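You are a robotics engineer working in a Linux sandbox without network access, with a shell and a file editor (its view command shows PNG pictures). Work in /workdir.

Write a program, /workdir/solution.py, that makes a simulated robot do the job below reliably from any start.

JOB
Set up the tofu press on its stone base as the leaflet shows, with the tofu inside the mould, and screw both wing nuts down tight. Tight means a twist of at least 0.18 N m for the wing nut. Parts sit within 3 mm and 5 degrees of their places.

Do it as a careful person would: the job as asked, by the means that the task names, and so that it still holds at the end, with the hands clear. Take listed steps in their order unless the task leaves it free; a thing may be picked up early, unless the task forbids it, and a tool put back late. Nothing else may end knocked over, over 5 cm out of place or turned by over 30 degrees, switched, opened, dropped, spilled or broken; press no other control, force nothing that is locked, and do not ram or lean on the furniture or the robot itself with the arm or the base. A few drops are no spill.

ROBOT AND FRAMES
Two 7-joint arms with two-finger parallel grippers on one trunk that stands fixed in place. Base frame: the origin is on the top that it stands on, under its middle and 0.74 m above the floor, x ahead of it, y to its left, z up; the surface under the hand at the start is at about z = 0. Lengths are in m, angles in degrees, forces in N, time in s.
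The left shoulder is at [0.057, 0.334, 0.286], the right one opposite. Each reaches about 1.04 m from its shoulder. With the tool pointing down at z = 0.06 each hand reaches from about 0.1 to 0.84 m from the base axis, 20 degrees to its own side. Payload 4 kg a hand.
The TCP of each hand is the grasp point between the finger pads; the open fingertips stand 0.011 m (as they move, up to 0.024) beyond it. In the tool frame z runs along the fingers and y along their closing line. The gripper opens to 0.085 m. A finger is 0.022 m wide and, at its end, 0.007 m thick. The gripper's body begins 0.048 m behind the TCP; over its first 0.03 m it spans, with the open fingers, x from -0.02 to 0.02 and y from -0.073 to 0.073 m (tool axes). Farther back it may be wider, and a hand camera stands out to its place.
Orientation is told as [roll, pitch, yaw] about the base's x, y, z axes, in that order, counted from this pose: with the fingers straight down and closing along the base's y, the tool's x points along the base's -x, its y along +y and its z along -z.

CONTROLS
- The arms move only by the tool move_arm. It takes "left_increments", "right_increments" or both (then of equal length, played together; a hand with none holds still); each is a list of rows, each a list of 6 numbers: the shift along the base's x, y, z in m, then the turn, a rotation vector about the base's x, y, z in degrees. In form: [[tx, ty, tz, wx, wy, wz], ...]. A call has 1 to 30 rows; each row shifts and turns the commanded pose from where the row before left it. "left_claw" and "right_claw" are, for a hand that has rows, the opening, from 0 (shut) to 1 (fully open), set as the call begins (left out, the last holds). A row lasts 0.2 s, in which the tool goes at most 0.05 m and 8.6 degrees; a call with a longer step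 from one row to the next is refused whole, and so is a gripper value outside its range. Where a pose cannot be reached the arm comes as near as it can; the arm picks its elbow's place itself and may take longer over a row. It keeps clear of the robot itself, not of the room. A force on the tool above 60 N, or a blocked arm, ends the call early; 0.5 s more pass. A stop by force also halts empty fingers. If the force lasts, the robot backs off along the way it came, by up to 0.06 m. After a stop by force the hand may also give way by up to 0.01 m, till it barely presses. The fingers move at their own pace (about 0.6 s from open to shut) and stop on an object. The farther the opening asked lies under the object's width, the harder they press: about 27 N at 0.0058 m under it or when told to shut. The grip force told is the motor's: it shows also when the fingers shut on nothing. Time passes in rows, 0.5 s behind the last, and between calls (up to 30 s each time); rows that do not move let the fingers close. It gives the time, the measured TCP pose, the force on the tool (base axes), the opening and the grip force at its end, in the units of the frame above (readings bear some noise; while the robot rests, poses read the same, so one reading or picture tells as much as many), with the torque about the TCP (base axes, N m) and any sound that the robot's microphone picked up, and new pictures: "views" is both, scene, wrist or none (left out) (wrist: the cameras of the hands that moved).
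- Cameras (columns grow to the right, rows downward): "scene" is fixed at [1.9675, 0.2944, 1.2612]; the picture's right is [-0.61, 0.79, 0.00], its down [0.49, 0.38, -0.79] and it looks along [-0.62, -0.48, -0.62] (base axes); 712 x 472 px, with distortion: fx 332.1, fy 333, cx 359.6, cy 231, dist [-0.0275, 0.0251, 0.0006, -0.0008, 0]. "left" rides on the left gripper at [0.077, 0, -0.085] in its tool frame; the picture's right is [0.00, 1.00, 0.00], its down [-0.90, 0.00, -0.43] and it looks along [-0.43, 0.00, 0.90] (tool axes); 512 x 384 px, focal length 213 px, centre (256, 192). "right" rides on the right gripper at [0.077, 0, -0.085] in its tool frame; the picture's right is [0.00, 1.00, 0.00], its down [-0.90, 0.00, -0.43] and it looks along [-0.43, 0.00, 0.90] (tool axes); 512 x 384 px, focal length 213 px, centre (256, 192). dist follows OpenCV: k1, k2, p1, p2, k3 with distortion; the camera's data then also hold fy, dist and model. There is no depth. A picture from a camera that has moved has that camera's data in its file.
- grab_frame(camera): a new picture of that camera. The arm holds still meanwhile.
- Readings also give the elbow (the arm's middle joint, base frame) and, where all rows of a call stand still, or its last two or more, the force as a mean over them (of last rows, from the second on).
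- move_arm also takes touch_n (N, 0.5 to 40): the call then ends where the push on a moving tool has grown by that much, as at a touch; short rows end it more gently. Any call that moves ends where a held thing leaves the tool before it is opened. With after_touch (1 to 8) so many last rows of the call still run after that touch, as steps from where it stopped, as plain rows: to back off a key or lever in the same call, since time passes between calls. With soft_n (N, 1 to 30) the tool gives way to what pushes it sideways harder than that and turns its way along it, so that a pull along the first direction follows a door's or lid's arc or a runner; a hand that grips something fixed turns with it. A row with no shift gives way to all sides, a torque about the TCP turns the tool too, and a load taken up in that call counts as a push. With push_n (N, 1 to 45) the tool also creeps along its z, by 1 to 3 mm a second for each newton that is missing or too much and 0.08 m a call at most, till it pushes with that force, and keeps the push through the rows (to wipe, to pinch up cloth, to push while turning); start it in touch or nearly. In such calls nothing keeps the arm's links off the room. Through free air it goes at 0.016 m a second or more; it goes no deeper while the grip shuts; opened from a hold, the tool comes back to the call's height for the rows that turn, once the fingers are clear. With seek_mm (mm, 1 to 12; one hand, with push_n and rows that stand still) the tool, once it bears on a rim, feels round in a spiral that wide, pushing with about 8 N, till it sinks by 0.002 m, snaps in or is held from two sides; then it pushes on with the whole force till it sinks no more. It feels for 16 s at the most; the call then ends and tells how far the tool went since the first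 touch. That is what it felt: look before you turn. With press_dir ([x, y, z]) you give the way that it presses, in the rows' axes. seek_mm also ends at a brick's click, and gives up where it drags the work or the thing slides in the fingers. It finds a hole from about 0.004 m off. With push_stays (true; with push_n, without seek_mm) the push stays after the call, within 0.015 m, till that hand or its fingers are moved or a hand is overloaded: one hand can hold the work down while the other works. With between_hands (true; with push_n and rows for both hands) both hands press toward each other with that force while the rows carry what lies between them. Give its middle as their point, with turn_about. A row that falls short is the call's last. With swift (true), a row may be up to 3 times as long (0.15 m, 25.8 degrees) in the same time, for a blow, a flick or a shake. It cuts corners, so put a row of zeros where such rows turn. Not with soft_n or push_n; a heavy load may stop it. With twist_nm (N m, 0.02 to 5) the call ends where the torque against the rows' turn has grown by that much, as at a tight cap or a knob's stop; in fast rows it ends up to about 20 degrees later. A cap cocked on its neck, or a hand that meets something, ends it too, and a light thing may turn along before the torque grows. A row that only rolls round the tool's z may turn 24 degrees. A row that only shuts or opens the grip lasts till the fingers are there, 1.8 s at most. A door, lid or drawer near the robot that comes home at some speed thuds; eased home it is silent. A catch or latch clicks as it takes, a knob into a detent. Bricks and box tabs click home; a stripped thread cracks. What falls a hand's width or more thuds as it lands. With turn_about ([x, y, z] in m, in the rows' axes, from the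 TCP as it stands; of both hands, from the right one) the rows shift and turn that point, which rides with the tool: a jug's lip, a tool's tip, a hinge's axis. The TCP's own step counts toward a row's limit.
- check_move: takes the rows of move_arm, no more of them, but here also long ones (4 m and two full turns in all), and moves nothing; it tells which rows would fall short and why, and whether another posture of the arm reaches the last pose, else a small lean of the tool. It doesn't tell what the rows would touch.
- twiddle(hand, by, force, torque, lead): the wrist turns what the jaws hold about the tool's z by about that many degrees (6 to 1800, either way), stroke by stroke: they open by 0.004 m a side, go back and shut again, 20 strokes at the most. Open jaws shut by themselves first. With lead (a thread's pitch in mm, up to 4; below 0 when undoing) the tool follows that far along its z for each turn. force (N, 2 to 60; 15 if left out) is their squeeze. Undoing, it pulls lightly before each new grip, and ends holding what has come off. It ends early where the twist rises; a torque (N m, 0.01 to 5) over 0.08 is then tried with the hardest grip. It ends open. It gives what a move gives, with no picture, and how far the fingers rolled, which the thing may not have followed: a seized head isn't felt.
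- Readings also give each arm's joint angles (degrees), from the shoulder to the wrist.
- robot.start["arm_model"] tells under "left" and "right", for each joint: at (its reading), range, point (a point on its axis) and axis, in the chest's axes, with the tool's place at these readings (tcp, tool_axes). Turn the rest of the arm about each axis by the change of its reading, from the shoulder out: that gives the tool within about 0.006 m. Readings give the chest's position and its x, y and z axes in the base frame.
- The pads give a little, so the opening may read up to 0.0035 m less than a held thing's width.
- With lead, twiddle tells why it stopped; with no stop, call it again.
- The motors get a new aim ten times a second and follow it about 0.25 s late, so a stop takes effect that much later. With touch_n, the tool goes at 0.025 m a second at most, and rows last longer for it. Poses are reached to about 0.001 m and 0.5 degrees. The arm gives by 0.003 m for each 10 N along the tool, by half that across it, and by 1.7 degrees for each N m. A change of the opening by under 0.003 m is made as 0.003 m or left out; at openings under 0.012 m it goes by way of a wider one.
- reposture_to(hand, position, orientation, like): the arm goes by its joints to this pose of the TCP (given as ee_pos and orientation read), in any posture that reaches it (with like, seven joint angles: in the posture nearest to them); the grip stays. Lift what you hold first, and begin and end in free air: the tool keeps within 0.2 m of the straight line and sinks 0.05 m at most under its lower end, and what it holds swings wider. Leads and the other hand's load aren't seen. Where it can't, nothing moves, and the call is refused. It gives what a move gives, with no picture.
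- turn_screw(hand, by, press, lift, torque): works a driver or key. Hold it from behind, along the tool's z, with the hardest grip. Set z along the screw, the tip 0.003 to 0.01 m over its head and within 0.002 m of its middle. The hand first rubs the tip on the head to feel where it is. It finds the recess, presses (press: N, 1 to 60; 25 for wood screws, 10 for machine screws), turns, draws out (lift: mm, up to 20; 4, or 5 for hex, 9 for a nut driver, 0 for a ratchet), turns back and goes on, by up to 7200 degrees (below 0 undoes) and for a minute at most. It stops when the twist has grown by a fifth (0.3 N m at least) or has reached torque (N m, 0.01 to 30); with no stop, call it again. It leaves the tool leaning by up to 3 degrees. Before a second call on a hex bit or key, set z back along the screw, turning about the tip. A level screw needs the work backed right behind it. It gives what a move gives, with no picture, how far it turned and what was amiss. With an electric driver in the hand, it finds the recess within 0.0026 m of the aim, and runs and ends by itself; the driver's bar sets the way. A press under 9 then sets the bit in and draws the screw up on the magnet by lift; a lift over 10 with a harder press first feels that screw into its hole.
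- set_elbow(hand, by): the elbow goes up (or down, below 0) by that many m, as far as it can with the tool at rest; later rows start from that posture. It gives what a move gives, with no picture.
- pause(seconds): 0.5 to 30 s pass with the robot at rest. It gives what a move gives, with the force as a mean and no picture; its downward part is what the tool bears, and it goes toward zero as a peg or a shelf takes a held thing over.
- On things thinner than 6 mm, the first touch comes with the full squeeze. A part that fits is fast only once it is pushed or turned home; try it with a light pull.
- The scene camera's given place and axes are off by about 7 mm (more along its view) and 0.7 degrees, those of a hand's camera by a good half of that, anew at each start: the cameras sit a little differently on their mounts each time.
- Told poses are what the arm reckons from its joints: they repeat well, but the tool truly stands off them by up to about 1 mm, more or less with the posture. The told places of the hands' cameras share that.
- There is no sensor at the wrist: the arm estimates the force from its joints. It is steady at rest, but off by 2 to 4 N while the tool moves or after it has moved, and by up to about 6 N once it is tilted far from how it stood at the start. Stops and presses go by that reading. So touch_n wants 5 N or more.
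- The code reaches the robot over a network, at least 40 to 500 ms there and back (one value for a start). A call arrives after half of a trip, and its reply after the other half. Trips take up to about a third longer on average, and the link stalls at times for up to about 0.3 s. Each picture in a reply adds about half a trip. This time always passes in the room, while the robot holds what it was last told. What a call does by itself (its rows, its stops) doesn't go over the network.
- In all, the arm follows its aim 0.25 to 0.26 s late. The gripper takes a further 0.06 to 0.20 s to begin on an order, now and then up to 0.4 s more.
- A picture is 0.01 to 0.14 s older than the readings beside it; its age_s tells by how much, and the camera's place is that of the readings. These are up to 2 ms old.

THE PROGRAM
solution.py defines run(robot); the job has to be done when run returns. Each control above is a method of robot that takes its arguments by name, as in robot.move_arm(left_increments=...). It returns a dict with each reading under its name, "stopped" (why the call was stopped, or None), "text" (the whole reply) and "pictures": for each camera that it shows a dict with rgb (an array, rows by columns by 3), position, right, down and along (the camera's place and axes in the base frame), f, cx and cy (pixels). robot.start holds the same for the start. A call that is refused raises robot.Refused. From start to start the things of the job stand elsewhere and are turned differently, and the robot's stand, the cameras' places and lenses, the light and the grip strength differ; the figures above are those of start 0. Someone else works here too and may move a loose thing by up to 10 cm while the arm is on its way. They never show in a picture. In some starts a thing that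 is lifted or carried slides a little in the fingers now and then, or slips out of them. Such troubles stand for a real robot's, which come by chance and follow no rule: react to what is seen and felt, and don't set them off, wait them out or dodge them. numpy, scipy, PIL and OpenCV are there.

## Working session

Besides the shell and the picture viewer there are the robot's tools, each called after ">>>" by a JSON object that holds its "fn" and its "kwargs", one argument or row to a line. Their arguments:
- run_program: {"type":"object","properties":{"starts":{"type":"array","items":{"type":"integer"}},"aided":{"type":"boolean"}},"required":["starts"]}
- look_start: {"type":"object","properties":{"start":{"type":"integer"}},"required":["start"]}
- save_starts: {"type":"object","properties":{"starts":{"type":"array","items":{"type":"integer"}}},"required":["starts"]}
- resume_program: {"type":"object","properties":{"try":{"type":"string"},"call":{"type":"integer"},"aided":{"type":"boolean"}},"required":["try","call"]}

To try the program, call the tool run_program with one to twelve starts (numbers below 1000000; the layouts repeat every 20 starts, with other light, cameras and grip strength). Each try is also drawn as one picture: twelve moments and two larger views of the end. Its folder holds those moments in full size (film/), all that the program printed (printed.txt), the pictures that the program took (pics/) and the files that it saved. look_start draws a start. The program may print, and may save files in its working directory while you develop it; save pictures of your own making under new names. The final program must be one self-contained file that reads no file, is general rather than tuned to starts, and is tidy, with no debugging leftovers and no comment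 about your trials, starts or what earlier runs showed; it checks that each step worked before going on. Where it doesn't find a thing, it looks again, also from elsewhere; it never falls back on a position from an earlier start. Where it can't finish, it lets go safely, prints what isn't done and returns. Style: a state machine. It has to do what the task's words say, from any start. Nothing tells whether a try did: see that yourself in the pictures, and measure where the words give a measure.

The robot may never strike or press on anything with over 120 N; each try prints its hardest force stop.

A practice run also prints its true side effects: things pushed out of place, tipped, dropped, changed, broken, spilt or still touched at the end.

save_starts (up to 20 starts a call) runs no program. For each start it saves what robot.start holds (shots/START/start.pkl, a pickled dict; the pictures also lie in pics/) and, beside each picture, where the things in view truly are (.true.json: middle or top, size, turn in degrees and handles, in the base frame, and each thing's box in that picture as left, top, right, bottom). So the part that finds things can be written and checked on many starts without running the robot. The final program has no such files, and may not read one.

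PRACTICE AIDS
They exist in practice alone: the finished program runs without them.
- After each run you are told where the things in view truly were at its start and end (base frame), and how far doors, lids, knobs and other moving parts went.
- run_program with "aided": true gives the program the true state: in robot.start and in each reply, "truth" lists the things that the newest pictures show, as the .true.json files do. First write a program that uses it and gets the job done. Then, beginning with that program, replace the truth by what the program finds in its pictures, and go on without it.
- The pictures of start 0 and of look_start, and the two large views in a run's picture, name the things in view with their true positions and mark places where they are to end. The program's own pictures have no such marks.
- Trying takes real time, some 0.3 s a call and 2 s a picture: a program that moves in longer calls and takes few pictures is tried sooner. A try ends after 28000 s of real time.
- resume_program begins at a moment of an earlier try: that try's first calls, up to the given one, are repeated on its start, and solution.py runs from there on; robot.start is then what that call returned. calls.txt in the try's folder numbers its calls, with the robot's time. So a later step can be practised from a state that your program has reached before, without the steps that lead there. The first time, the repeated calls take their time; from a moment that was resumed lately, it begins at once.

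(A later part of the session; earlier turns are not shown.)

>>> {"fn": "resume_program", "kwargs": {
  "try": "027_start7",
  "call": 145,
  "aided": true
}}

```text
start 7: the program ran to its end; ended at 761 s after 273 calls; force stops 0; side effects: tofu short0 is still touched; picture: runs/029_start7/film.png
truly, at the start (base frame, m): stone press base middle [0.515, 0.017, 0.076], turned -36.0 degrees; drain board middle [0.618, -0.279, 0.019], turned 94.0 degrees; block of tofu middle [0.509, -0.336, 0.023], turned 94.0 degrees; pressing board middle [0.428, -0.342, 0.024], turned 94.0 degrees; round pressure block middle [0.515, -0.207, 0.023], turned 121.0 degrees; press crossbar middle [0.525, 0.4, 0.02], turned -180.0 degrees; long mould board middle [0.54, 0.28, 0.035], turned 90.0 degrees; short mould board middle [0.64, 0.28, 0.035], turned 90.0 degrees; long mould board middle [0.49, 0.28, 0.035], turned 90.0 degrees; short mould board middle [0.59, 0.28, 0.035], turned 90.0 degrees; wing nut middle [0.39, -0.189, 0.014], turned 100.0 degrees; wing nut middle [0.436, 0.211, 0.014], turned -141.0 degrees; tofu press leaflet middle [0.248, -0.018, 0.133], turned 91.0 degrees; mould board tray middle [0.525, 0.315, 0.009], turned 90.0 degrees; tofu tray middle [0.538, -0.284, 0.007], turned 94.0 degrees
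truly, at the end (base frame, m): stone press base middle [0.515, 0.017, 0.076], turned -36.0 degrees; drain board middle [0.515, 0.017, 0.036], turned 144.0 degrees; block of tofu middle [0.515, 0.017, 0.056], turned 144.0 degrees; pressing board middle [0.428, -0.342, 0.024], turned 94.0 degrees; round pressure block middle [0.515, -0.207, 0.023], turned 121.0 degrees; press crossbar middle [0.525, 0.4, 0.02], turned -180.0 degrees; long mould board middle [0.496, -0.011, 0.06], turned 144.0 degrees; short mould board middle [0.44, 0.259, 0.11], turned -76.0 degrees; long mould board middle [0.536, 0.045, 0.06], turned 144.0 degrees; short mould board middle [0.59, 0.28, 0.035], turned 90.0 degrees; wing nut middle [0.39, -0.189, 0.014], turned 100.0 degrees; wing nut middle [0.438, 0.213, 0.014], turned -141.0 degrees; mould board tray middle [0.525, 0.315, 0.009], turned 90.0 degrees; tofu press leaflet middle [0.248, -0.018, 0.133], turned 91.0 degrees; patchwork cloth middle [0.321, 0.583, 0.024], its own corners [[0.318, 0.595, 0.006], [0.35, 0.699, 0.006], [0.291, 0.546, 0.031], [0.352, 0.53, 0.014]], 15% lying open; flat bamboo basket middle [0.345, 0.595, 0.018], turned 90.0 degrees
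166 long board: dropped on purpose
183 long board: it is not where it was seen
198 long board: it is not where it was seen
355 short board: dropped on purpose
400 short board: the left arm finds no way to its goal
402 short board: the left hand did not reach its goal (out of reach)
404 short board: the left hand did not reach its goal (out of reach)
406 short board: the left hand did not reach its goal (out of reach)
408 short board: the left hand did not reach its goal (out of reach)
410 short board: the left hand did not reach its goal (out of reach)
412 short board: the left hand did not reach its goal (out of reach)
414 short board: the left hand did not reach its goal (out of reach)
416 short board: the left hand did not reach its goal (out of reach)
418 short board: the left hand did not reach its goal (out of reach)
418 Not done: short board, short board, pressing board, block, crossbar, wing nut, wing nut.
```

```bash
cd /workdir && ls && wc -l src/*.py dev/*.py && cat build.sh d n s X
```

```text
X
build.sh
d
dev
n
pics
runs
s
shots
solution.py
src
start0
v
   184 src/a_geom.py
   127 src/b_models.py
   197 src/c_vision.py
   120 src/d_search.py
   164 src/e_arm.py
   157 src/f_bench.py
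   143 src/g_parts.py
   228 src/h_pilot.py
   472 src/i_job.py
    63 dev/dbg.py
    14 dev/drop.py
     4 dev/ed.py
    13 dev/ex1.py
    31 dev/ex2.py
    46 dev/ex3.py
    29 dev/ex4.py
     9 dev/ex5.py
    37 dev/ex_common.py
    15 dev/h1.py
    49 dev/h2.py
    19 dev/lay.py
    35 dev/lib.py
    20 dev/m1.py
   104 dev/m2.py
    20 dev/m3.py
    16 dev/m4.py
    13 dev/m5.py
    12 dev/m6.py
    54 dev/meas.py
     9 dev/pics.py
     7 dev/q.py
    12 dev/rec.py
     7 dev/res.py
    21 dev/show.py
    20 dev/t1.py
    18 dev/t2.py
    11 dev/t3.py
    42 dev/t4.py
    28 dev/t5.py
    34 dev/x1.py
    19 dev/x2.py
    31 dev/x3.py
  2654 total
#!/bin/sh
# ./build.sh dbg -> with notes and logs ; ./build.sh -> clean final program
cd /workdir
if [ "$1" = dbg ]; then cat src/*.py $2 dev/dbg.py > solution.py; else python dev/strip.py; fi
python -c "import solution"
#!/bin/bash
# ./d SEED 'kind','kind' : dbg build that drops those parts once
cd /workdir; (echo; echo "DROP_SEED=$1; DROP_KINDS=[$2]"; cat dev/drop.py) > /tmp/drop_.py; ./build.sh dbg /tmp/drop_.py
#!/bin/bash
# ./n run [from to] [grep -v pattern]: compact notes
d=$(ls -d /workdir/runs/$1* | tail -1)
awk -v a=${2:-0} -v b=${3:-99999} '$1+0>=a && $1+0<=b' $d/notes.txt | sed -E "s/ +/ /g; s/\[ /[/g; s/ \]/]/g; s/\['//; s/'\]//" | grep -Ev "${4:-^$}" | cut -c1-170
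#!/bin/bash
# ./s RUN : one-line summaries of troubles per start
for d in $(ls -d /workdir/runs/$1_* | sort -V); do echo "== $(basename $d) $(grep -ac INSPECT $d/notes.txt) insp, $(grep -ac check: $d/notes.txt) chk, $(grep -ac UNTANGLE $d/notes.txt) unt, $(grep -ac ' slides ' $d/notes.txt) slid, $(grep -ac ' nudge ' $d/notes.txt) nudge, blocked: $(awk '/^ *[0-9]+ lower/{k=$3$4} /BLOCKED/{gsub(/[^a-z]/,"",k); printf "%s:%d ",substr(k,1,5),$3}' $d/notes.txt) $(grep -a -c 'finish' $d/notes.txt) fin"; grep -aE "PRINT|SOUND|DROPPED|Error" $d/notes.txt | sed -E 's/ +/ /g; s/PRINT //' | cut -c1-${2:-110} | head -${3:-8}; grep -a -A22 Traceback $d/printed.txt | tail -3; done
next_part|carry|release|inspect |plan [a-z]|pick [a-z]|examine [a-z]|recover|screw|try_again|lower 
```

```bash
cd /workdir && cat src/i_job.py
```

```text
# ---------------------------------------------------------------- the job, as a state machine

class Job:
    """Each state is a method that does one thing, checks it, and returns the next state."""

    PATIENCE = 6
    SIDES = {"right": ["drain board", "tofu", "pressing board", "block", "wing nut"],
             "left": ["crossbar", "long board", "long board", "short board", "short board", "wing nut"]}

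    def __init__(self, robot):
        self.robot = robot
        self.bench = Bench()
        self.arms = right, left = [Pilot(robot, name, self.bench) for name in ("right", "left")]
        right.partner, left.partner = left, right
        self.arm = left
        self.uncalibrated = list(self.arms)
        self.todo = list(ORDER)
        self.part = None
        self.moves = []
        self.side_error = self.trouble = None
        self.troubles = self.surveys = self.attempts = self.shifts = self.strokes = 0

    def run(self):
        state = self.next_part
        while state:
            try:
                note(state.__name__, self.todo[:1])
                state = state()
            except (Trouble, self.robot.Refused) as trouble:
                print(f"{self.todo[0] if self.todo else 'end'}: {trouble}")
                self.troubles += 1
                self.trouble = trouble
                state = self.recover if self.troubles <= self.PATIENCE + 4 else None
        print(f"Not done: {', '.join(self.todo)}." if self.todo else "The press is set up and both nuts are tight.")

    @property
    def move(self):
        return self.moves[0]

    @property
    def goal(self):
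        return self.bench.base.pose @ self.move.goal

    def use(self, arm):
        arm.partner.park()
        self.arm = arm

    def overview(self):
        """Pictures of the table on the side of the arm, from other places each time."""
        arm, views = self.arm, []
        nudge = np.array([(0, 0), (0, 0), (0.05, -0.06), (-0.02, 0.06), (0.04, 0.03)][self.surveys % 5])
        self.surveys += 1
        for spot, yaw in (((0.52, 0.28), 35), ((0.44, 0.20), 90), ((0.44, 0.28), 140)):
            x, y = spot + nudge
            arm.travel(viewing_pose(np.array([x, y * arm.side, 0]), yaw * arm.side, 18, 0.44), FULL_OPENING)
            views.append(arm.look())
        return views

    # ------------------------------------------------------------ states: finding things

    def get_bearings(self):
        """Finds the base and the things on one side, and learns how that side's camera sits on its hand."""
        bench, arm = self.bench, self.uncalibrated[0]
        self.use(arm)
        views = self.overview()
        finds = [find for view in views
                 for find in Bench().detect([view], "base", rest_poses("base", (0.52, 0), 0), 0.2, 2)]
        share, base = max(finds, key=lambda find: find[0], default=(0, None))
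        note("base", share)
        if share < 0.5:
            raise Trouble("the stone base was not found")
        bench.press = [base]
        self.calibrate()
        self.uncalibrated.pop(0)
        for kind, poses, reach in (("leaflet", [flat_pose(0.2, 0, 0, yaw) for yaw in range(70, 111, 2)], 0.16),
                                   ("tray", rest_poses("tray", (0.48, 0.29 * arm.side), 0), 0.2)):
            if kind == "tray" or all(thing.kind != kind for thing in bench.furnishings):
                finds = bench.detect(views, kind, poses, reach, 6)
                note(kind, [round(f[0], 2) for f in finds], finds[0][1].centre * 1000 if finds else "")
                bench.furnishings += [thing for share, thing in finds[:1] if share > 0.45]
        self.take_stock(views)
        edge = max([0.2] + [thing.centre[1] * arm.side + 0.075 for thing in bench.loose]
                   + [thing.centre[1] * arm.side + 0.16 for thing in bench.furnishings])
        bench.keep_out += [Thing("surroundings", pose((0.4, (edge + 0.2) * arm.side, 0)))]
        bench.keep_out += [Thing(stand, levelled(part.pose, TRAY_FLOOR * MM) @ pose(x * MM * X))
                           for part in bench.loose if arm.name == "left" for stand, x in STANDS.get(part.kind, [])]
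        return self.next_part

    def calibrate(self):
        """Looks at the base from all round, and finds the camera mount with which the pictures agree."""
        arm, base = self.arm, self.bench.base
        views = arm.look_at(base.pose[:3, 3] + 0.05 * Z, 0.30, ((-100, 25), (-35, 15), (35, 40), (100, 5), (60, 15)))
        for view in views:
            poses = [levelled(base.pose, 0) @ flat_pose(0, 0, 0, swing) for swing in (-2, 0, 2)]
            view.error[:3] = base.pose[:3, 3] - search([view], base.shape, poses, 0.03)[0][:3, 3]
        body = Body([base], (30, 30, 0.7), (0.05, 0.05, 10), expected=levelled(base.pose, 0))
        fit(views, [body], [], reaches=(7, 6, 5, 4, 3, 3), view_play=(6, 0.5))
        fit(views, [body], [], reaches=(3, 3, 2, 2, 2, 2), calibrate=arm)
        note("cal", [round(support([view], base, []), 2) for view in views], twist_between(CAMERA, arm.mount) * 1000)
        if len(views) < 3 or min(support([view], base, []) for view in views) < 0.5:
            arm.mount = CAMERA
            raise Trouble(f"the pictures of the {arm.name} camera do not agree")
        arm.outline_margin = 1.5 * MM
        arm.grey = np.median(np.vstack([view.sample(view.project(apply(base.pose, base.shape.core[:16]))[0])
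                                        for view in views]), axis=0)

    def take_stock(self, views, wanted=()):
        """Finds the loose parts that are still to be fitted on this arm's side."""
        bench, side = self.bench, self.arm.side
        bench.loose = [part for part in bench.loose if part.pose[1, 3] * side < 0]
        for kind in self.SIDES[self.arm.name] + list(wanted):
            if sum(part.kind == kind for part in bench.loose) < self.todo.count(kind):
                poses = rest_poses(kind, (0.46, 0.27 * side), (13 if kind == "crossbar" else 3) * MM)
                finds = bench.detect(views, kind, poses, 0.27)
                note(kind, [round(f[0], 2) for f in finds], finds[0][1].centre * 1000 if finds else "")
                bench.loose += [part for share, part in finds[:1] if share > 0.42]

    def next_part(self):
        if not self.todo or self.troubles > self.PATIENCE:
            return self.finish
        if self.uncalibrated:
            return self.get_bearings
        known = [part for part in self.bench.loose if part.kind == self.todo[0]]
        if not known:
            return self.look_around
        self.part = max(known, key=lambda part: (part is self.part, part.pose[1, 3] * self.arm.side > 0))
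        self.use(self.arms[int(self.part.pose[1, 3] > 0)])
        return self.examine

    def look_around(self):
        """Searches both sides of the table for the next part."""
        kind = self.todo[0]
        for arm in sorted(self.arms, key=lambda arm: (kind not in self.SIDES[arm.name], arm is not self.arm)):
            self.use(arm)
            views = self.overview()
            self.take_stock(views, [kind])
            if any(part.kind == kind for part in self.bench.loose):
                return self.next_part
            if self.bench.find_stray(views, kind, (0.47, 0.22 * arm.side), 0.28):
                return self.next_part
        raise Trouble("it is nowhere to be seen")

    def look_nearby(self):
        """Searches around the spot where the part last was."""
        spot = self.part.centre * (1, 1, 0)
        self.bench.loose.remove(self.part)
        self.use(self.arms[int(spot[1] > 0)])
        views = self.arm.look_at(spot + 0.02 * Z, 0.32, ((65, 22), (0, 10), (-65, 22)))
        self.part = self.bench.find_stray(views, self.part.kind, spot, 0.14)
        for view in views:
            record(view, self.bench.things)
        return self.next_part

    def examine(self):
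        """Takes a close look at the part from two sides."""
        part, bench = self.part, self.bench
        views = self.arm.look_at(part.centre, 0.14 + 0.6 * part.shape.radius, ((50, 22), (-50, 22)))
        poses = [pose(part.pose[:3, 3], turn(Z, swing) @ part.pose[:3, :3]) for swing in (0, -3, 3, -7, 7)]
        if part.kind == "wing nut":
            poses += rest_poses(part.kind, part.centre, bench.ground(part.centre))
        before, part.pose = part.pose, search(views, part.shape, poses, 0.035, known=bench.others(part))[0]
        spread = 8 if part.kind == "wing nut" else 2
        fit(views, [Body([part], (5, 5, 4), (spread, spread, 5))], bench.things, reaches=(5, 4, 4, 3, 2, 2))
        share = support(views, part, bench.things)
        note("examine", share, part.centre * 1000, part.pose[2, :3], TRUTH(views[-1], part))
        for view in views:
            record(view, bench.things)
        if share > borne_out(part.kind) and looks_right(views, part, bench.things):
            return self.plan
        part.pose = before
        raise Lost("it is not where it was seen")

    # ------------------------------------------------------------ states: fitting a part

    def plan(self):
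        """Chooses how to take the part to its seat: with one hand, or else from one hand to the other."""
        near, far = self.arm, self.arm.partner
        planners = [near.fit_alone, far.fit_alone, near.fit_with_partner, far.fit_with_partner]
        for planner in planners + [near.move_aside] * (self.shifts < 4):
            moves = planner(self.part)
            if moves:
                note("plan", [(m.arm.name, m.purpose, m.grip.cost, round(m.arm.slack(m.goal @ m.grip.hand)), np.int32(m.goal[:3, 3] * 1000).tolist()) for m in moves])
                self.moves = [move._replace(goal=inverse(self.bench.base.pose) @ move.goal) for move in moves]
                self.use(self.move.arm)
                return self.pick
        if self.part.failed_grips and self.part.kind != "wing nut":
            self.part.failed_grips = []
            return self.plan
        return self.nudge

    def nudge(self):
        """Pushes a part that lies too near to something into the open."""
        self.shifts += 1
        if self.shifts > 6:
            raise Trouble("no grip is free")
        arm = self.arm
        start, end = arm.shove(self.part)
        arm.travel(shifted(start, 0.04 * Z), 0)
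        if not arm.feel(start):
            arm.feel(end, touch=7)
            self.part.pose = shifted(self.part.pose, twist_between(start, arm.pose)[:3] * (0.7, 0.7, 0))
            arm.go(shifted(arm.pose, -4 * MM * unit(end[:3, 3] - start[:3, 3])))
        arm.go(shifted(arm.pose, 0.05 * Z), stride=0.015)
        self.part.failed_grips = []
        return self.examine

    def close_in(self, arm, grip, outward):
        """From 0.06 m off in the direction outward, looks at the part once more, goes to it and grips it."""
        part, giver = self.part, arm.partner
        scene = self.bench.things + [giver.body]
        arm.travel(shifted(part.pose @ grip.hand, 0.06 * outward), grip.opening)
        view = arm.look()
        if giver.load:
            find_in_hand([view], part, giver.pose, scene)
        else:
            fit([view], [Body([part], (2, 2, 0.5), (0.3, 0.3, 2))], scene, view_play=RIGID)
        share = support([view], part, scene)
        record(view, scene)
        if share < borne_out(part.kind) - (0.2 if giver.load else 0.05):
            raise Trouble("it is no longer where it was seen")
        goal = part.pose @ grip.hand
        part.failed_grips.append(grip)
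        arm.go(shifted(goal, 0.035 * outward), stride=0.015)
        for distance in (4 * MM, 0):
            if arm.feel(shifted(goal, distance * outward)) and gap(arm.pose, goal)[0] > 2.5 * MM:
                raise Trouble("the fingers met something")
        arm.set_opening(grip.width - TOFU_SQUEEZE if part.kind == "tofu" else 0)
        note("pick", share, twist_between(goal, arm.pose)[:3] * 1000, arm.opening, arm.squeeze, arm.force, TRUTH(view, part))
        if not self.is_gripping(arm, grip):
            raise Trouble("the fingers did not close on it")
        part.failed_grips = []
        view = arm.look()
        record(view, scene)
        astray = twist_between(np.eye(4), inverse(view.hand) @ goal) * (1, 0, 1, 0, 1, 0)
        arm.load, arm.hold = part, twisted(np.eye(4), astray) @ inverse(grip.hand)
        self.attempts = 0

    def pick(self):
        outward = way_out(self.part.pose @ self.move.grip.hand)
        self.close_in(self.arm, self.move.grip, outward)
        self.arm.go(shifted(self.arm.pose, 0.02 * outward), stride=0.006)
        return self.carry

    def is_gripping(self, arm, grip):
        if self.part.kind == "tofu":
            return arm.squeeze > 0.8 and arm.opening < grip.width
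        return abs(arm.opening - grip.width) < 4.5

    def follow_load(self):
        """Checks that the part is still in the fingers, and notes where the hand has brought it."""
        self.part.pose = self.arm.pose @ self.arm.hold
        if not self.is_gripping(self.arm, self.move.grip):
            raise Trouble("it slipped out of the fingers")

    def hand_for(self, height):
        """The hand's pose that brings the part so many mm above its goal."""
        return shifted(self.goal, height * MM * Z) @ inverse(self.arm.hold)

    def carry(self):
        height = {FIT: FITS[self.part.kind].gates[0] + 24, PUT_DOWN: 24, PASS_ON: 0}[self.move.purpose]
        self.follow_load()
        self.arm.travel(self.hand_for(height))
        self.follow_load()
        if self.move.purpose == FIT:
            self.arm.partner.watch_over(self.arm.pose, self.hand_for(0))
            self.side_error = None
        return {FIT: self.lower, PUT_DOWN: self.put_down, PASS_ON: self.take_over}[self.move.purpose]

    def take_over(self):
        """The other hand grips the part that is held out to it, and the first lets go."""
        giver, (taker, grip, _, _) = self.arm, self.moves[1]
        self.close_in(taker, grip, -(self.part.pose @ grip.hand)[:3, 2])
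        giver.set_opening(self.moves.pop(0).grip.opening)
        giver.load, self.arm = None, taker
        giver.draw_back(0.07)
        giver.park()
        return self.carry

    def watch(self):
        """Measures, from above and from the side, how the part sits in the hand and where the press is."""
        part, bench, arm = self.part, self.bench, self.arm
        views = top, side = arm.look(), arm.partner.look()
        self.follow_load()
        if part.kind == "tofu":
            part.shape = model_tofu(round(arm.opening))
        scene = bench.things + [arm.body]
        if self.side_error is None:
            fit(views, [bench.press_body()], scene, (5, 4, 3, 3), (RIGID, LOOSE))
        else:
            side.error = self.side_error
        if max(support([side], thing, scene) for thing in (bench.base, bench.press[-1])) < 0.35:
            record(side, scene)
            raise Displaced("the press is no longer where it was seen")
        slid = find_in_hand(views, part, top.hand, scene)
        fit(views, [Body([part], 1, (1.5, 2, 2), axes=top.hand[:3, :3]), bench.press_body()], scene, (3, 2, 2),
            (RIGID, LOOSE))
        self.side_error = side.error
        change = twist_between(arm.hold, inverse(top.hand) @ part.pose)
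        arm.hold = twisted(arm.hold, change * (1 if slid else 0.6))
        part.pose = top.hand @ arm.hold
        error = twist_between(self.move.goal, inverse(bench.base.pose) @ part.pose)
        note("  watch", np.array([support([view], thing, scene) for thing in (part, bench.base) for view in views]), "chg", np.r_[change[:3] * 1000, np.degrees(change[3:])].round(1), "err", np.r_[error[:3] * 1000, np.degrees(error[3:])].round(1), "F", round(arm.force[2]), TRUTH(top, part))
        for view in views:
            record(view, scene)
        return misfit(part, self.goal)

    def lower(self):
        """Steers the part down by sight, in small steps wherever it is about to enter a close fit."""
        arm, (gates, play), stop = self.arm, FITS[self.part.kind], self.move.grip.stop
        aside, height = self.watch()
        hovers = 0
        while height > stop + 0.5:
            gate = max([gate for gate in gates if gate < height + 0.5], default=-9)
            lined_up = aside < play * (0.55 + 0.05 * hovers)
            if height - gate > 10:
                goal = self.hand_for(max(gate + 7, stop - 1.5))
            elif height - gate > 3.2 or (height > gate and not lined_up):
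                goal = self.hand_for(max(height - 2.7, gate + 1.5))
                goal = twisted(goal, twist_between(goal, arm.pose) * (0.35, 0.35, 0, 0.35, 0.35, 0.35))
                hovers += height - gate < 3.2
            else:
                goal = shifted(arm.pose, min(gate - 2.5 - height, -2.5) * MM * Z)
            touched = arm.feel(goal, touch=5)
            aside, height = self.watch()
            if touched and height > stop + 2:
                note("BLOCKED", height)
                return self.try_again
            if touched:
                break
        return self.start_thread if self.part.kind == "wing nut" else self.release

    def try_again(self):
        self.attempts += 1
        if self.attempts > 5:
            raise Trouble("it does not go home")
        self.arm.go(shifted(self.arm.pose, 8 * MM * Z), stride=0.004)
        return self.lower

    def put_down(self):
        self.shifts += 1
        self.arm.feel(self.hand_for(-2), touch=5)
        self.part.pose = self.arm.pose @ self.arm.hold
        return self.release

    def start_thread(self):
        """Turns the nut onto its thread as far as the wrist goes, and lets go of it."""
        arm, nut = self.arm, self.part
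        arm.partner.park()
        arm.turn_about_z(-STROKE_END - arm.wrist_strain(arm.pose), TIGHT, about=nut.pose[:3, 3] - arm.pose[:3, 3])
        nut.pose = flat_pose(*self.goal[:3, 3], heading((arm.pose @ arm.hold)[:3, 0]))
        arm.set_opening(NUT_SPAN + 12)
        arm.load = None
        self.strokes = 0
        return self.screw

    def screw(self):
        """Half a turn: the half-open fingers come in behind the wings and push them round like a fork."""
        arm, nut = self.arm, self.part
        self.strokes += 1
        if self.strokes > 18:
            raise Trouble("it does not get tight")
        place = pose((*nut.pose[:2, 3], (BAR_TOP + 6 + finger_reach(FORK)) * MM))
        easy = arm.easy_yaw(place)
        meeting = wrap(heading(nut.pose[:3, 0]) + 90 + FORK_ANGLE - easy - 25, 180) + 25
        arm.go(place @ pose(rotation=hand_rotation(easy + meeting + 25)), swing=8)
        arm.set_opening(FORK)
        if abs(arm.opening - FORK) > 4:
            raise Trouble("the fingers do not get in between its wings")
        tight = False
        while not tight and arm.wrist_strain(arm.pose) > 3 - STROKE_END:
            tight = arm.turn_about_z(-STROKE_END - arm.wrist_strain(arm.pose), TIGHT) and self.twist_holds()
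        yaw = split_yaw(arm.pose[:3, :3])[0]
        nut.pose = flat_pose(*nut.pose[:2, 3], BAR_TOP * MM, yaw - FORK_ANGLE - 90)
        note("stroke", self.strokes, yaw - FORK_ANGLE - 90, arm.force, arm.moment[2], arm.opening)
        arm.go(place @ pose(rotation=hand_rotation(yaw + 25)))
        arm.set_opening(NUT_SPAN + 12)
        if not tight:
            return self.screw
        self.moves = [self.move._replace(goal=inverse(self.bench.base.pose) @ nut.pose)]
        return self.release

    def twist_holds(self):
        """Turns on in small steps, and tells whether the twist read at rest comes up to that of a tight nut."""
        twists = [0.0]
        while len(twists) < 13 and min(twists[-2:]) < TIGHT:
            self.arm.play([[0, 0, 0, 0, 0, -2.0], [0.0] * 6, [0.0] * 6])
            twists.append(self.arm.moment[2])
        note("twists", np.array(twists))
        return min(twists[-2:]) >= TIGHT

    def release(self):
        arm = self.arm
        arm.set_opening(min(self.move.grip.opening, self.move.grip.width + 7))
        arm.load = None
        self.part.shape = model(self.part.kind)
        arm.go(shifted(arm.pose, 0.055 * Z), stride=0.01)
        arm.partner.park()
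        return self.inspect if self.move.purpose == FIT else self.next_part

    def inspect(self):
        """Checks from two sides that the part sits where it should."""
        part, bench, seat = self.part, self.bench, self.move.goal
        views = self.arm.look_at(part.centre, 0.15 + 0.6 * part.shape.radius, ((-45, 22), (45, 22)))
        fit(views, [Body([part], 3, 3), bench.press_body()], bench.things)
        error = twist_between(seat, inverse(bench.base.pose) @ part.pose)
        note("INSPECT", part.kind, support(views, part, bench.things), error[:3] * 1000, np.degrees(error[3:]), TRUTH(views[-1], part))
        aside, height = misfit(part, bench.base.pose @ seat)
        for view in views:
            record(view, bench.things)
        if support(views, part, bench.things) < 0.4 or aside > 2.5 or abs(height) > 2.5:
            raise Trouble("it does not sit in its place")
        seen = inverse(bench.base.pose) @ part.pose
        part.pose = bench.base.pose @ levelled(seen, seat[2, 3])
        fit(views, [Body([part], (2, 2, 0.1), (0.05, 0.05, 2)), bench.press_body()], bench.things, reaches=(2, 2, 2))
        bench.loose.remove(part)
        bench.press.append(part)
        self.todo.pop(0)
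        self.part, self.moves = None, []
        self.troubles = self.shifts = 0
        return self.next_part

    # ------------------------------------------------------------ states: trouble, and the end

    def recover(self):
        """Frees the empty hands, and chooses how to go on."""
        lost = isinstance(self.trouble, Lost)
        for arm in (self.arm.partner, self.arm):
            used = [move.grip for move in self.moves if move.arm is arm]
            if arm.load:
                self.part.pose = arm.pose @ arm.hold
                if not self.is_gripping(arm, used[0]):
                    arm.load, lost = None, True
                    self.part.shape = model(self.part.kind)
            if not arm.load and arm.opening < FULL_OPENING - 2:
                arm.set_opening(max([arm.opening] + [grip.opening for grip in used]))
                arm.draw_back()
        if self.arm.load:
            return self.start_over
        return self.look_nearby if lost and self.troubles <= self.PATIENCE else self.next_part

    def start_over(self):
        """With the part still in the hand: brings it to its goal once more, or else puts it down."""
        arm = self.arm
        arm.partner.park()
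        arm.go(shifted(arm.pose, 0.02 * Z), stride=0.005)
        if isinstance(self.trouble, Displaced):
            self.find_press()
        self.attempts += 3
        if self.attempts > 5 or self.troubles > self.PATIENCE:
            self.follow_load()
            place = arm.spare_place(self.part, self.move.grip)
            if place is None or self.troubles > self.PATIENCE + 2:
                place = shifted(self.part.pose, -apply(self.part.pose, self.part.shape.corners)[:, 2].min() * Z)
            self.moves = [self.move._replace(goal=inverse(self.bench.base.pose) @ place, purpose=PUT_DOWN)]
        return self.carry

    def find_press(self):
        self.arm.travel(self.arm.parking)
        views = self.arm.partner.look_at(self.bench.base.centre, 0.33, ((50, 20), (-50, 20)))
        self.arm.partner.park()
        if not self.bench.follow_press(views):
            raise Displaced("the press was not found")

    def finish(self):
        for arm in self.arms:
            arm.park()


def run(robot):
    Job(robot).run()
```

```bash
cd /workdir && cat src/h_pilot.py
```

```text
# ---------------------------------------------------------------- choosing grips and ways

FIT, PUT_DOWN, PASS_ON = "fit", "put down", "pass on"
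Move = namedtuple("Move", "arm grip goal purpose")
OVER_ALL_PARTS = 0.085


def hands_apart(give, take):
    """Whether one hand can come to its grip on a part, and the other leave its own, without their touching."""
    giver, taker = hand_model(give.opening), hand_model(take.opening)
    high = pose(Z)
    return all(clearance(taker, high @ take.hand @ pose(-a * Z), [Thing("hand", high @ give.hand @ pose(-b * Z), giver)])
               > 3 * MM for a, b in ((0, 0), (0.02, 0), (0, 0.02)))


class Pilot(Arm):
    """An arm that knows the table. It finds grips and ways such that its joints are at ease and nothing is hit."""

    def __init__(self, robot, name, bench):
        super().__init__(robot, name)
        self.bench = bench
        self.partner = None
        self.load = self.hold = None
        self.parking = pose((0.40, 0.46 * self.side, 0.30), hand_rotation(90 * self.side))

    @property
    def body(self):
        return Thing("hand", self.pose, hand_model(round(self.opening)))

    def is_clear(self, place, opening, margin):
        """Whether the hand at a pose, and its load, stay margin mm off all else."""
        movers = [(hand_model(round(opening)), place)] + ([(self.load.shape, place @ self.hold)] if self.load else [])
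        return all(self.bench.is_free(*mover, margin, self.load, [self.partner.body]) for mover in movers)

    def ways(self, goal, opening):
        """Waypoints up from here, across at the lowest clear height and down to goal: straight, or by an easy spot."""
        lowest = max(self.pose[2, 3], goal[2, 3])
        if np.linalg.norm(goal[:2, 3] - self.pose[:2, 3]) > 0.03:
            below = apply(self.pose @ self.hold, self.load.shape.corners)[:, 2].min() if self.load else np.inf
            lowest = max(lowest, OVER_ALL_PARTS + max(self.pose[2, 3] - below, 0.025))
        spot = pose((0.54, 0.3 * self.side, 0), self.pose[:3, :3])
        yaw = self.easy_yaw(spot) + (self.wrist_strain(self.pose) + self.wrist_strain(goal)) / 2
        for detour in ([], [spot], [pose(spot[:3, 3], hand_rotation(yaw))]):
            for height in np.arange(lowest, 0.5, 0.02):
                level = [shifted(place, Z * (height - place[2, 3])) for place in (self.pose, *detour, goal)]
                if all(self.is_clear(place, opening, 15) for place in self.route(level[1:], 0.025, 15, level[0])):
                    yield [*level, goal]
                    break

    def try_travel(self, goal, opening):
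        """Goes to goal if there is a way that the arm can take. Returns whether there was."""
        for waypoints in self.ways(goal, opening or self.opening):
            if self.can_reach(waypoints):
                self.go(*waypoints, opening=opening, stride=0.02 if self.load else 0.035)
                return True
        return False

    def travel(self, goal, opening=None):
        if not self.try_travel(goal, opening):
            self.untangle()
            if not self.try_travel(goal, opening):
                raise Trouble(f"the {self.name} arm finds no way to its goal")

    def untangle(self):
        """Rises above all things, and goes by the joints to the posture that has the most room to move."""
        note("UNTANGLE", self.name, self.joints)
        high = shifted(self.parking, 0.08 * Z)
        self.play(rows_through(self.route([shifted(self.pose, (high[2, 3] - self.pose[2, 3]) * Z)], 0.025)))
        for _ in range(4 if self.pose[2, 3] > self.parking[2, 3] else 0):
            with suppress(self.robot.Refused):
                return self.change_posture(high, [-20 * self.side, 9, 0, 90, 0, 80, 110])

    def draw_back(self, distance=0.055):
        self.go(self.pose @ pose(-distance * Z), stride=0.01)

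    def park(self):
        if np.linalg.norm(self.pose[:2, 3] - self.parking[:2, 3]) > 0.01:
            self.travel(self.parking, FULL_OPENING)
        if self.is_tangled:
            self.untangle()

    def watch_over(self, high, low):
        """Goes where it has the best side view of the load that the partner's hand is to lower from high to low."""
        part, worker = self.partner.load, self.partner.body.shape
        hands = [Thing("hand", place, worker) for place in (high, twisted(high, twist_between(high, low) / 2), low)]
        points = apply(hands[1].pose @ self.partner.hold, part.shape.points[::1 + len(part.shape.points) // 100])
        target, options = points.mean(0), []
        for yaw, slant, roll, distance in product(range(0, 360, 20), (48, 62), (0, 90, -90, 180), (0.2, 0.25, 0.3)):
            place = viewing_pose(target, yaw, slant, distance, roll, 12)
            wrists = [apply(hand, -self.HAND * Z)[1] for hand in (place, high)]
            if (wrists[0] - wrists[1]) * self.side > 0.17 and min(self.slack(place), self.slack(shifted(place, 0.1 * Z))) > 20:
                eye = apply(place, CAMERA[:3, 3])
                hidden = np.any([blocked(cover.shape.solids, *(apply(inverse(cover.pose), p) for p in (eye, points)), 0)
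                                 for cover in [hands[1]] + self.bench.press], axis=0)
                options.append(((1 - hidden.mean()) * (abs(unit(eye - target) @ high[:3, 1]) + 0.2) / distance, place))
        for _, place in sorted(options, key=lambda option: -option[0]):
            if all(self.bench.is_free(hand_model(FULL_OPENING), shifted(place, rise * Z), 24, part, hands)
                   for rise in (0, 0.05, 0.1, 0.15)) and self.try_travel(place, FULL_OPENING):
                note("spot", np.int32(place[:3, 3] * 1000), place[:3, 2], _)
                return
        raise Trouble(f"the {self.name} hand finds no place to watch from")

    def look_at(self, target, distance, angles):
        """Pictures of a target, each from about a (turn from the easiest yaw, slant) that the hand can take."""
        views = []
        for swing, slant in angles:
            yaw = self.easy_yaw(pose(target)) - self.side * swing
            options = (viewing_pose(target, yaw + dy, slant + ds, distance + dd)
                       for dd in (0, 0.04, 0.08) for dy in (0, 25, -25, 50, -50) for ds in (0, 12, 24, -12))
            for place in options:
                if self.slack(place) > 10 and self.is_clear(place, FULL_OPENING, 17) and self.try_travel(place, FULL_OPENING):
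                    views.append(self.look())
                    break
        if not views:
            raise Trouble(f"the {self.name} hand finds no place to look from")
        return views

    def strain(self, hand, lift=0):
        """A cost for the joints of lowering the hand to a pose by lift mm; infinite if they cannot."""
        slack = min(self.slack(shifted(hand, rise * MM * Z)) for rise in (0, lift))
        return 100 / slack if slack > 4 else np.inf

    def has_room(self, part, grip, place, lift, stop):
        hand = place @ grip.hand
        return all(self.bench.is_free(hand_model(grip.opening), shifted(hand, rise * MM * way_out(hand)), 0.8, part)
                   for rise in np.linspace(stop, lift, 4))

    def free_grips(self, part, places, lift):
        """For each grip that can lower the part to one of the places: (cost, grip, the best such place)."""
        found = []
        for grip in grips(part.kind):
            if any(grip is failed for failed in part.failed_grips):
                continue
            costs = [(self.strain(place @ grip.hand, lift) + gap(part.pose, place)[1] / 90, place)
                     for place in places if (place @ grip.hand)[2, 2] < -0.65]
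            for cost, place in sorted(costs, key=lambda option: option[0])[:6]:
                if cost < np.inf and self.has_room(part, grip, place, lift, 0 if place is part.pose else grip.stop):
                    found.append((cost + grip.cost / 2, grip, place))
                    break
        return found

    def pairs(self, part, taker, goals, lift):
        """Grips of this arm on the part as it lies, each with a grip and a goal of the taker's, best first."""
        both = product(self.free_grips(part, [part.pose], 45), taker.free_grips(part, goals, lift))
        return [(give, take, goal) for (_, give, _), (_, take, goal) in sorted(both, key=lambda p: p[0][0] + p[1][0])]

    def fitting_goals(self, kind):
        return [self.bench.base.pose @ seat for seat in seats(self.bench, kind)], FITS[kind].gates[0] + 30

    def fit_alone(self, part):
        for give, take, goal in self.pairs(part, self, *self.fitting_goals(part.kind)):
            if give is take:
                return [Move(self, give, goal, FIT)]
        return None

    def fit_with_partner(self, part):
        """This arm lifts the part and holds it out to the other, which takes it by a side that suits its seat."""
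        for give, take, goal in self.pairs(part, self.partner, *self.fitting_goals(part.kind))[:400]:
            if abs(give.hand[:3, 2] @ take.hand[:3, 2]) < 0.6 and hands_apart(give, take):
                meeting = self.meeting(part, give, take)
                if meeting is not None:
                    return [Move(self, give, meeting, PASS_ON), Move(self.partner, take, goal, FIT)]
        return None

    def move_aside(self, part):
        """Lifts a part by any grip that is free, to put it down where there is room for a better one."""
        for _, grip, _ in sorted(self.free_grips(part, [part.pose], 45), key=lambda option: option[0])[:3]:
            place = self.spare_place(part, grip)
            if place is not None:
                return [Move(self, grip, place, PUT_DOWN)]
        return None

    def meeting(self, part, give, take):
        """A low pose of the part beside the press at which both hands, leaning apart, have it at ease."""
        down, across = (unit(take.hand[:3, 2] + sign * give.hand[:3, 2]) for sign in (1, -1))
        own_axes = np.c_[across, np.cross(down, across), down]
        axes = np.c_[self.side * Y, self.side * X, -Z]
        options = []
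        for swing, lean, pitch, x, y, z in product(range(-60, 61, 20), (-20, 0, 20), (0, 25), (0.44, 0.52, 0.6),
                                                   (0.1, 0.18, 0.26), (0.11, 0.17, 0.24)):
            rotation = turn(Z, swing) @ turn(Y, pitch) @ turn(X, lean) @ axes @ own_axes.T
            place = pose((x, y * self.side, z) - rotation @ part.shape.centre, rotation)
            cost = self.strain(place @ give.hand, 30) + max(self.partner.strain(place @ take.hand @ pose(-back * Z), 30)
                                                           for back in (0, 0.06))
            options.append((cost + 25 * z - 12 * y, place))
        for cost, place in sorted(options, key=lambda option: option[0]):
            movers = [(hand_model(grip.opening), place @ grip.hand @ pose(-back * Z))
                      for grip in (give, take) for back in (0, 0.06)] + [(part.shape, place)]
            if cost < np.inf and all(self.bench.is_free(*mover, 25, part) for mover in movers):
                return place
        return None

    def spare_place(self, part, grip):
        """A pose within easy reach at which the part can rest on the face that is now lowest, with room round it."""
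        upward = part.pose[2, :3]
        face = np.sign(upward) * (np.abs(upward) == np.abs(upward).max())
        rest = Rotation.align_vectors([Z], [part.pose[:3, :3] @ face])[0].as_matrix() @ part.pose[:3, :3]
        room, options = self.bench.elbow_room(part), []
        for x, y, swing in product(np.arange(0.36, 0.66, 0.02), np.arange(0.14, 0.46, 0.02), range(-90, 91, 15)):
            spot = x, y * self.side
            place = resting(part.kind, turn(Z, swing) @ rest, spot, self.bench.ground(spot))
            gap_all_round = min(room(apply(place, part.shape.points[::5])), 0.025)
            if gap_all_round > 0.006 and np.linalg.norm(part.centre[:2] - spot) > 0.03:
                options.append((self.strain(place @ grip.hand, 60) - 300 * gap_all_round + abs(swing) / 200, place))
        for cost, place in sorted(options, key=lambda option: option[0]):
            if (cost < np.inf and self.bench.is_free(part.shape, shifted(place, 3 * MM * Z), 2, part)
                    and self.has_room(part, grip, place, 45, grip.stop)):
                return place
        return None

    def shove(self, part):
        """Start and end for the shut fingers to push a part some 0.035 m along the ground, to where it has room."""
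        points, room, options = apply(part.pose, part.shape.points), self.bench.elbow_room(part), []
        for azimuth, height in product(range(0, 360, 15), (4, 10.5)):
            ahead, left, _ = turn(Z, azimuth).T
            gaps = [room(points + way * ahead) for way in (0.01, 0.02, 0.035)]
            middle = np.r_[part.centre[:2], points[:, 2].min() + (height + finger_reach(0)) * MM]
            yaw = self.easy_yaw(pose(middle))
            rotation = hand_rotation(yaw + wrap(azimuth + 90 - yaw, 180))
            behind = ((points - middle) @ ahead)[np.abs((points - middle) @ left) < 0.013].min()
            ends = [pose(middle + (behind + way) * ahead, rotation) for way in (-0.018, 0.006, 0.03)]
            if all(self.slack(end) > 8 and self.bench.is_free(hand_model(0), end, 1.5, part) for end in ends):
                options.append((sum(gaps) - height * MM / 10, ends[::2]))
        if not options:
            raise Trouble("no grip is free")
        return max(options, key=lambda option: option[0])[1]
```

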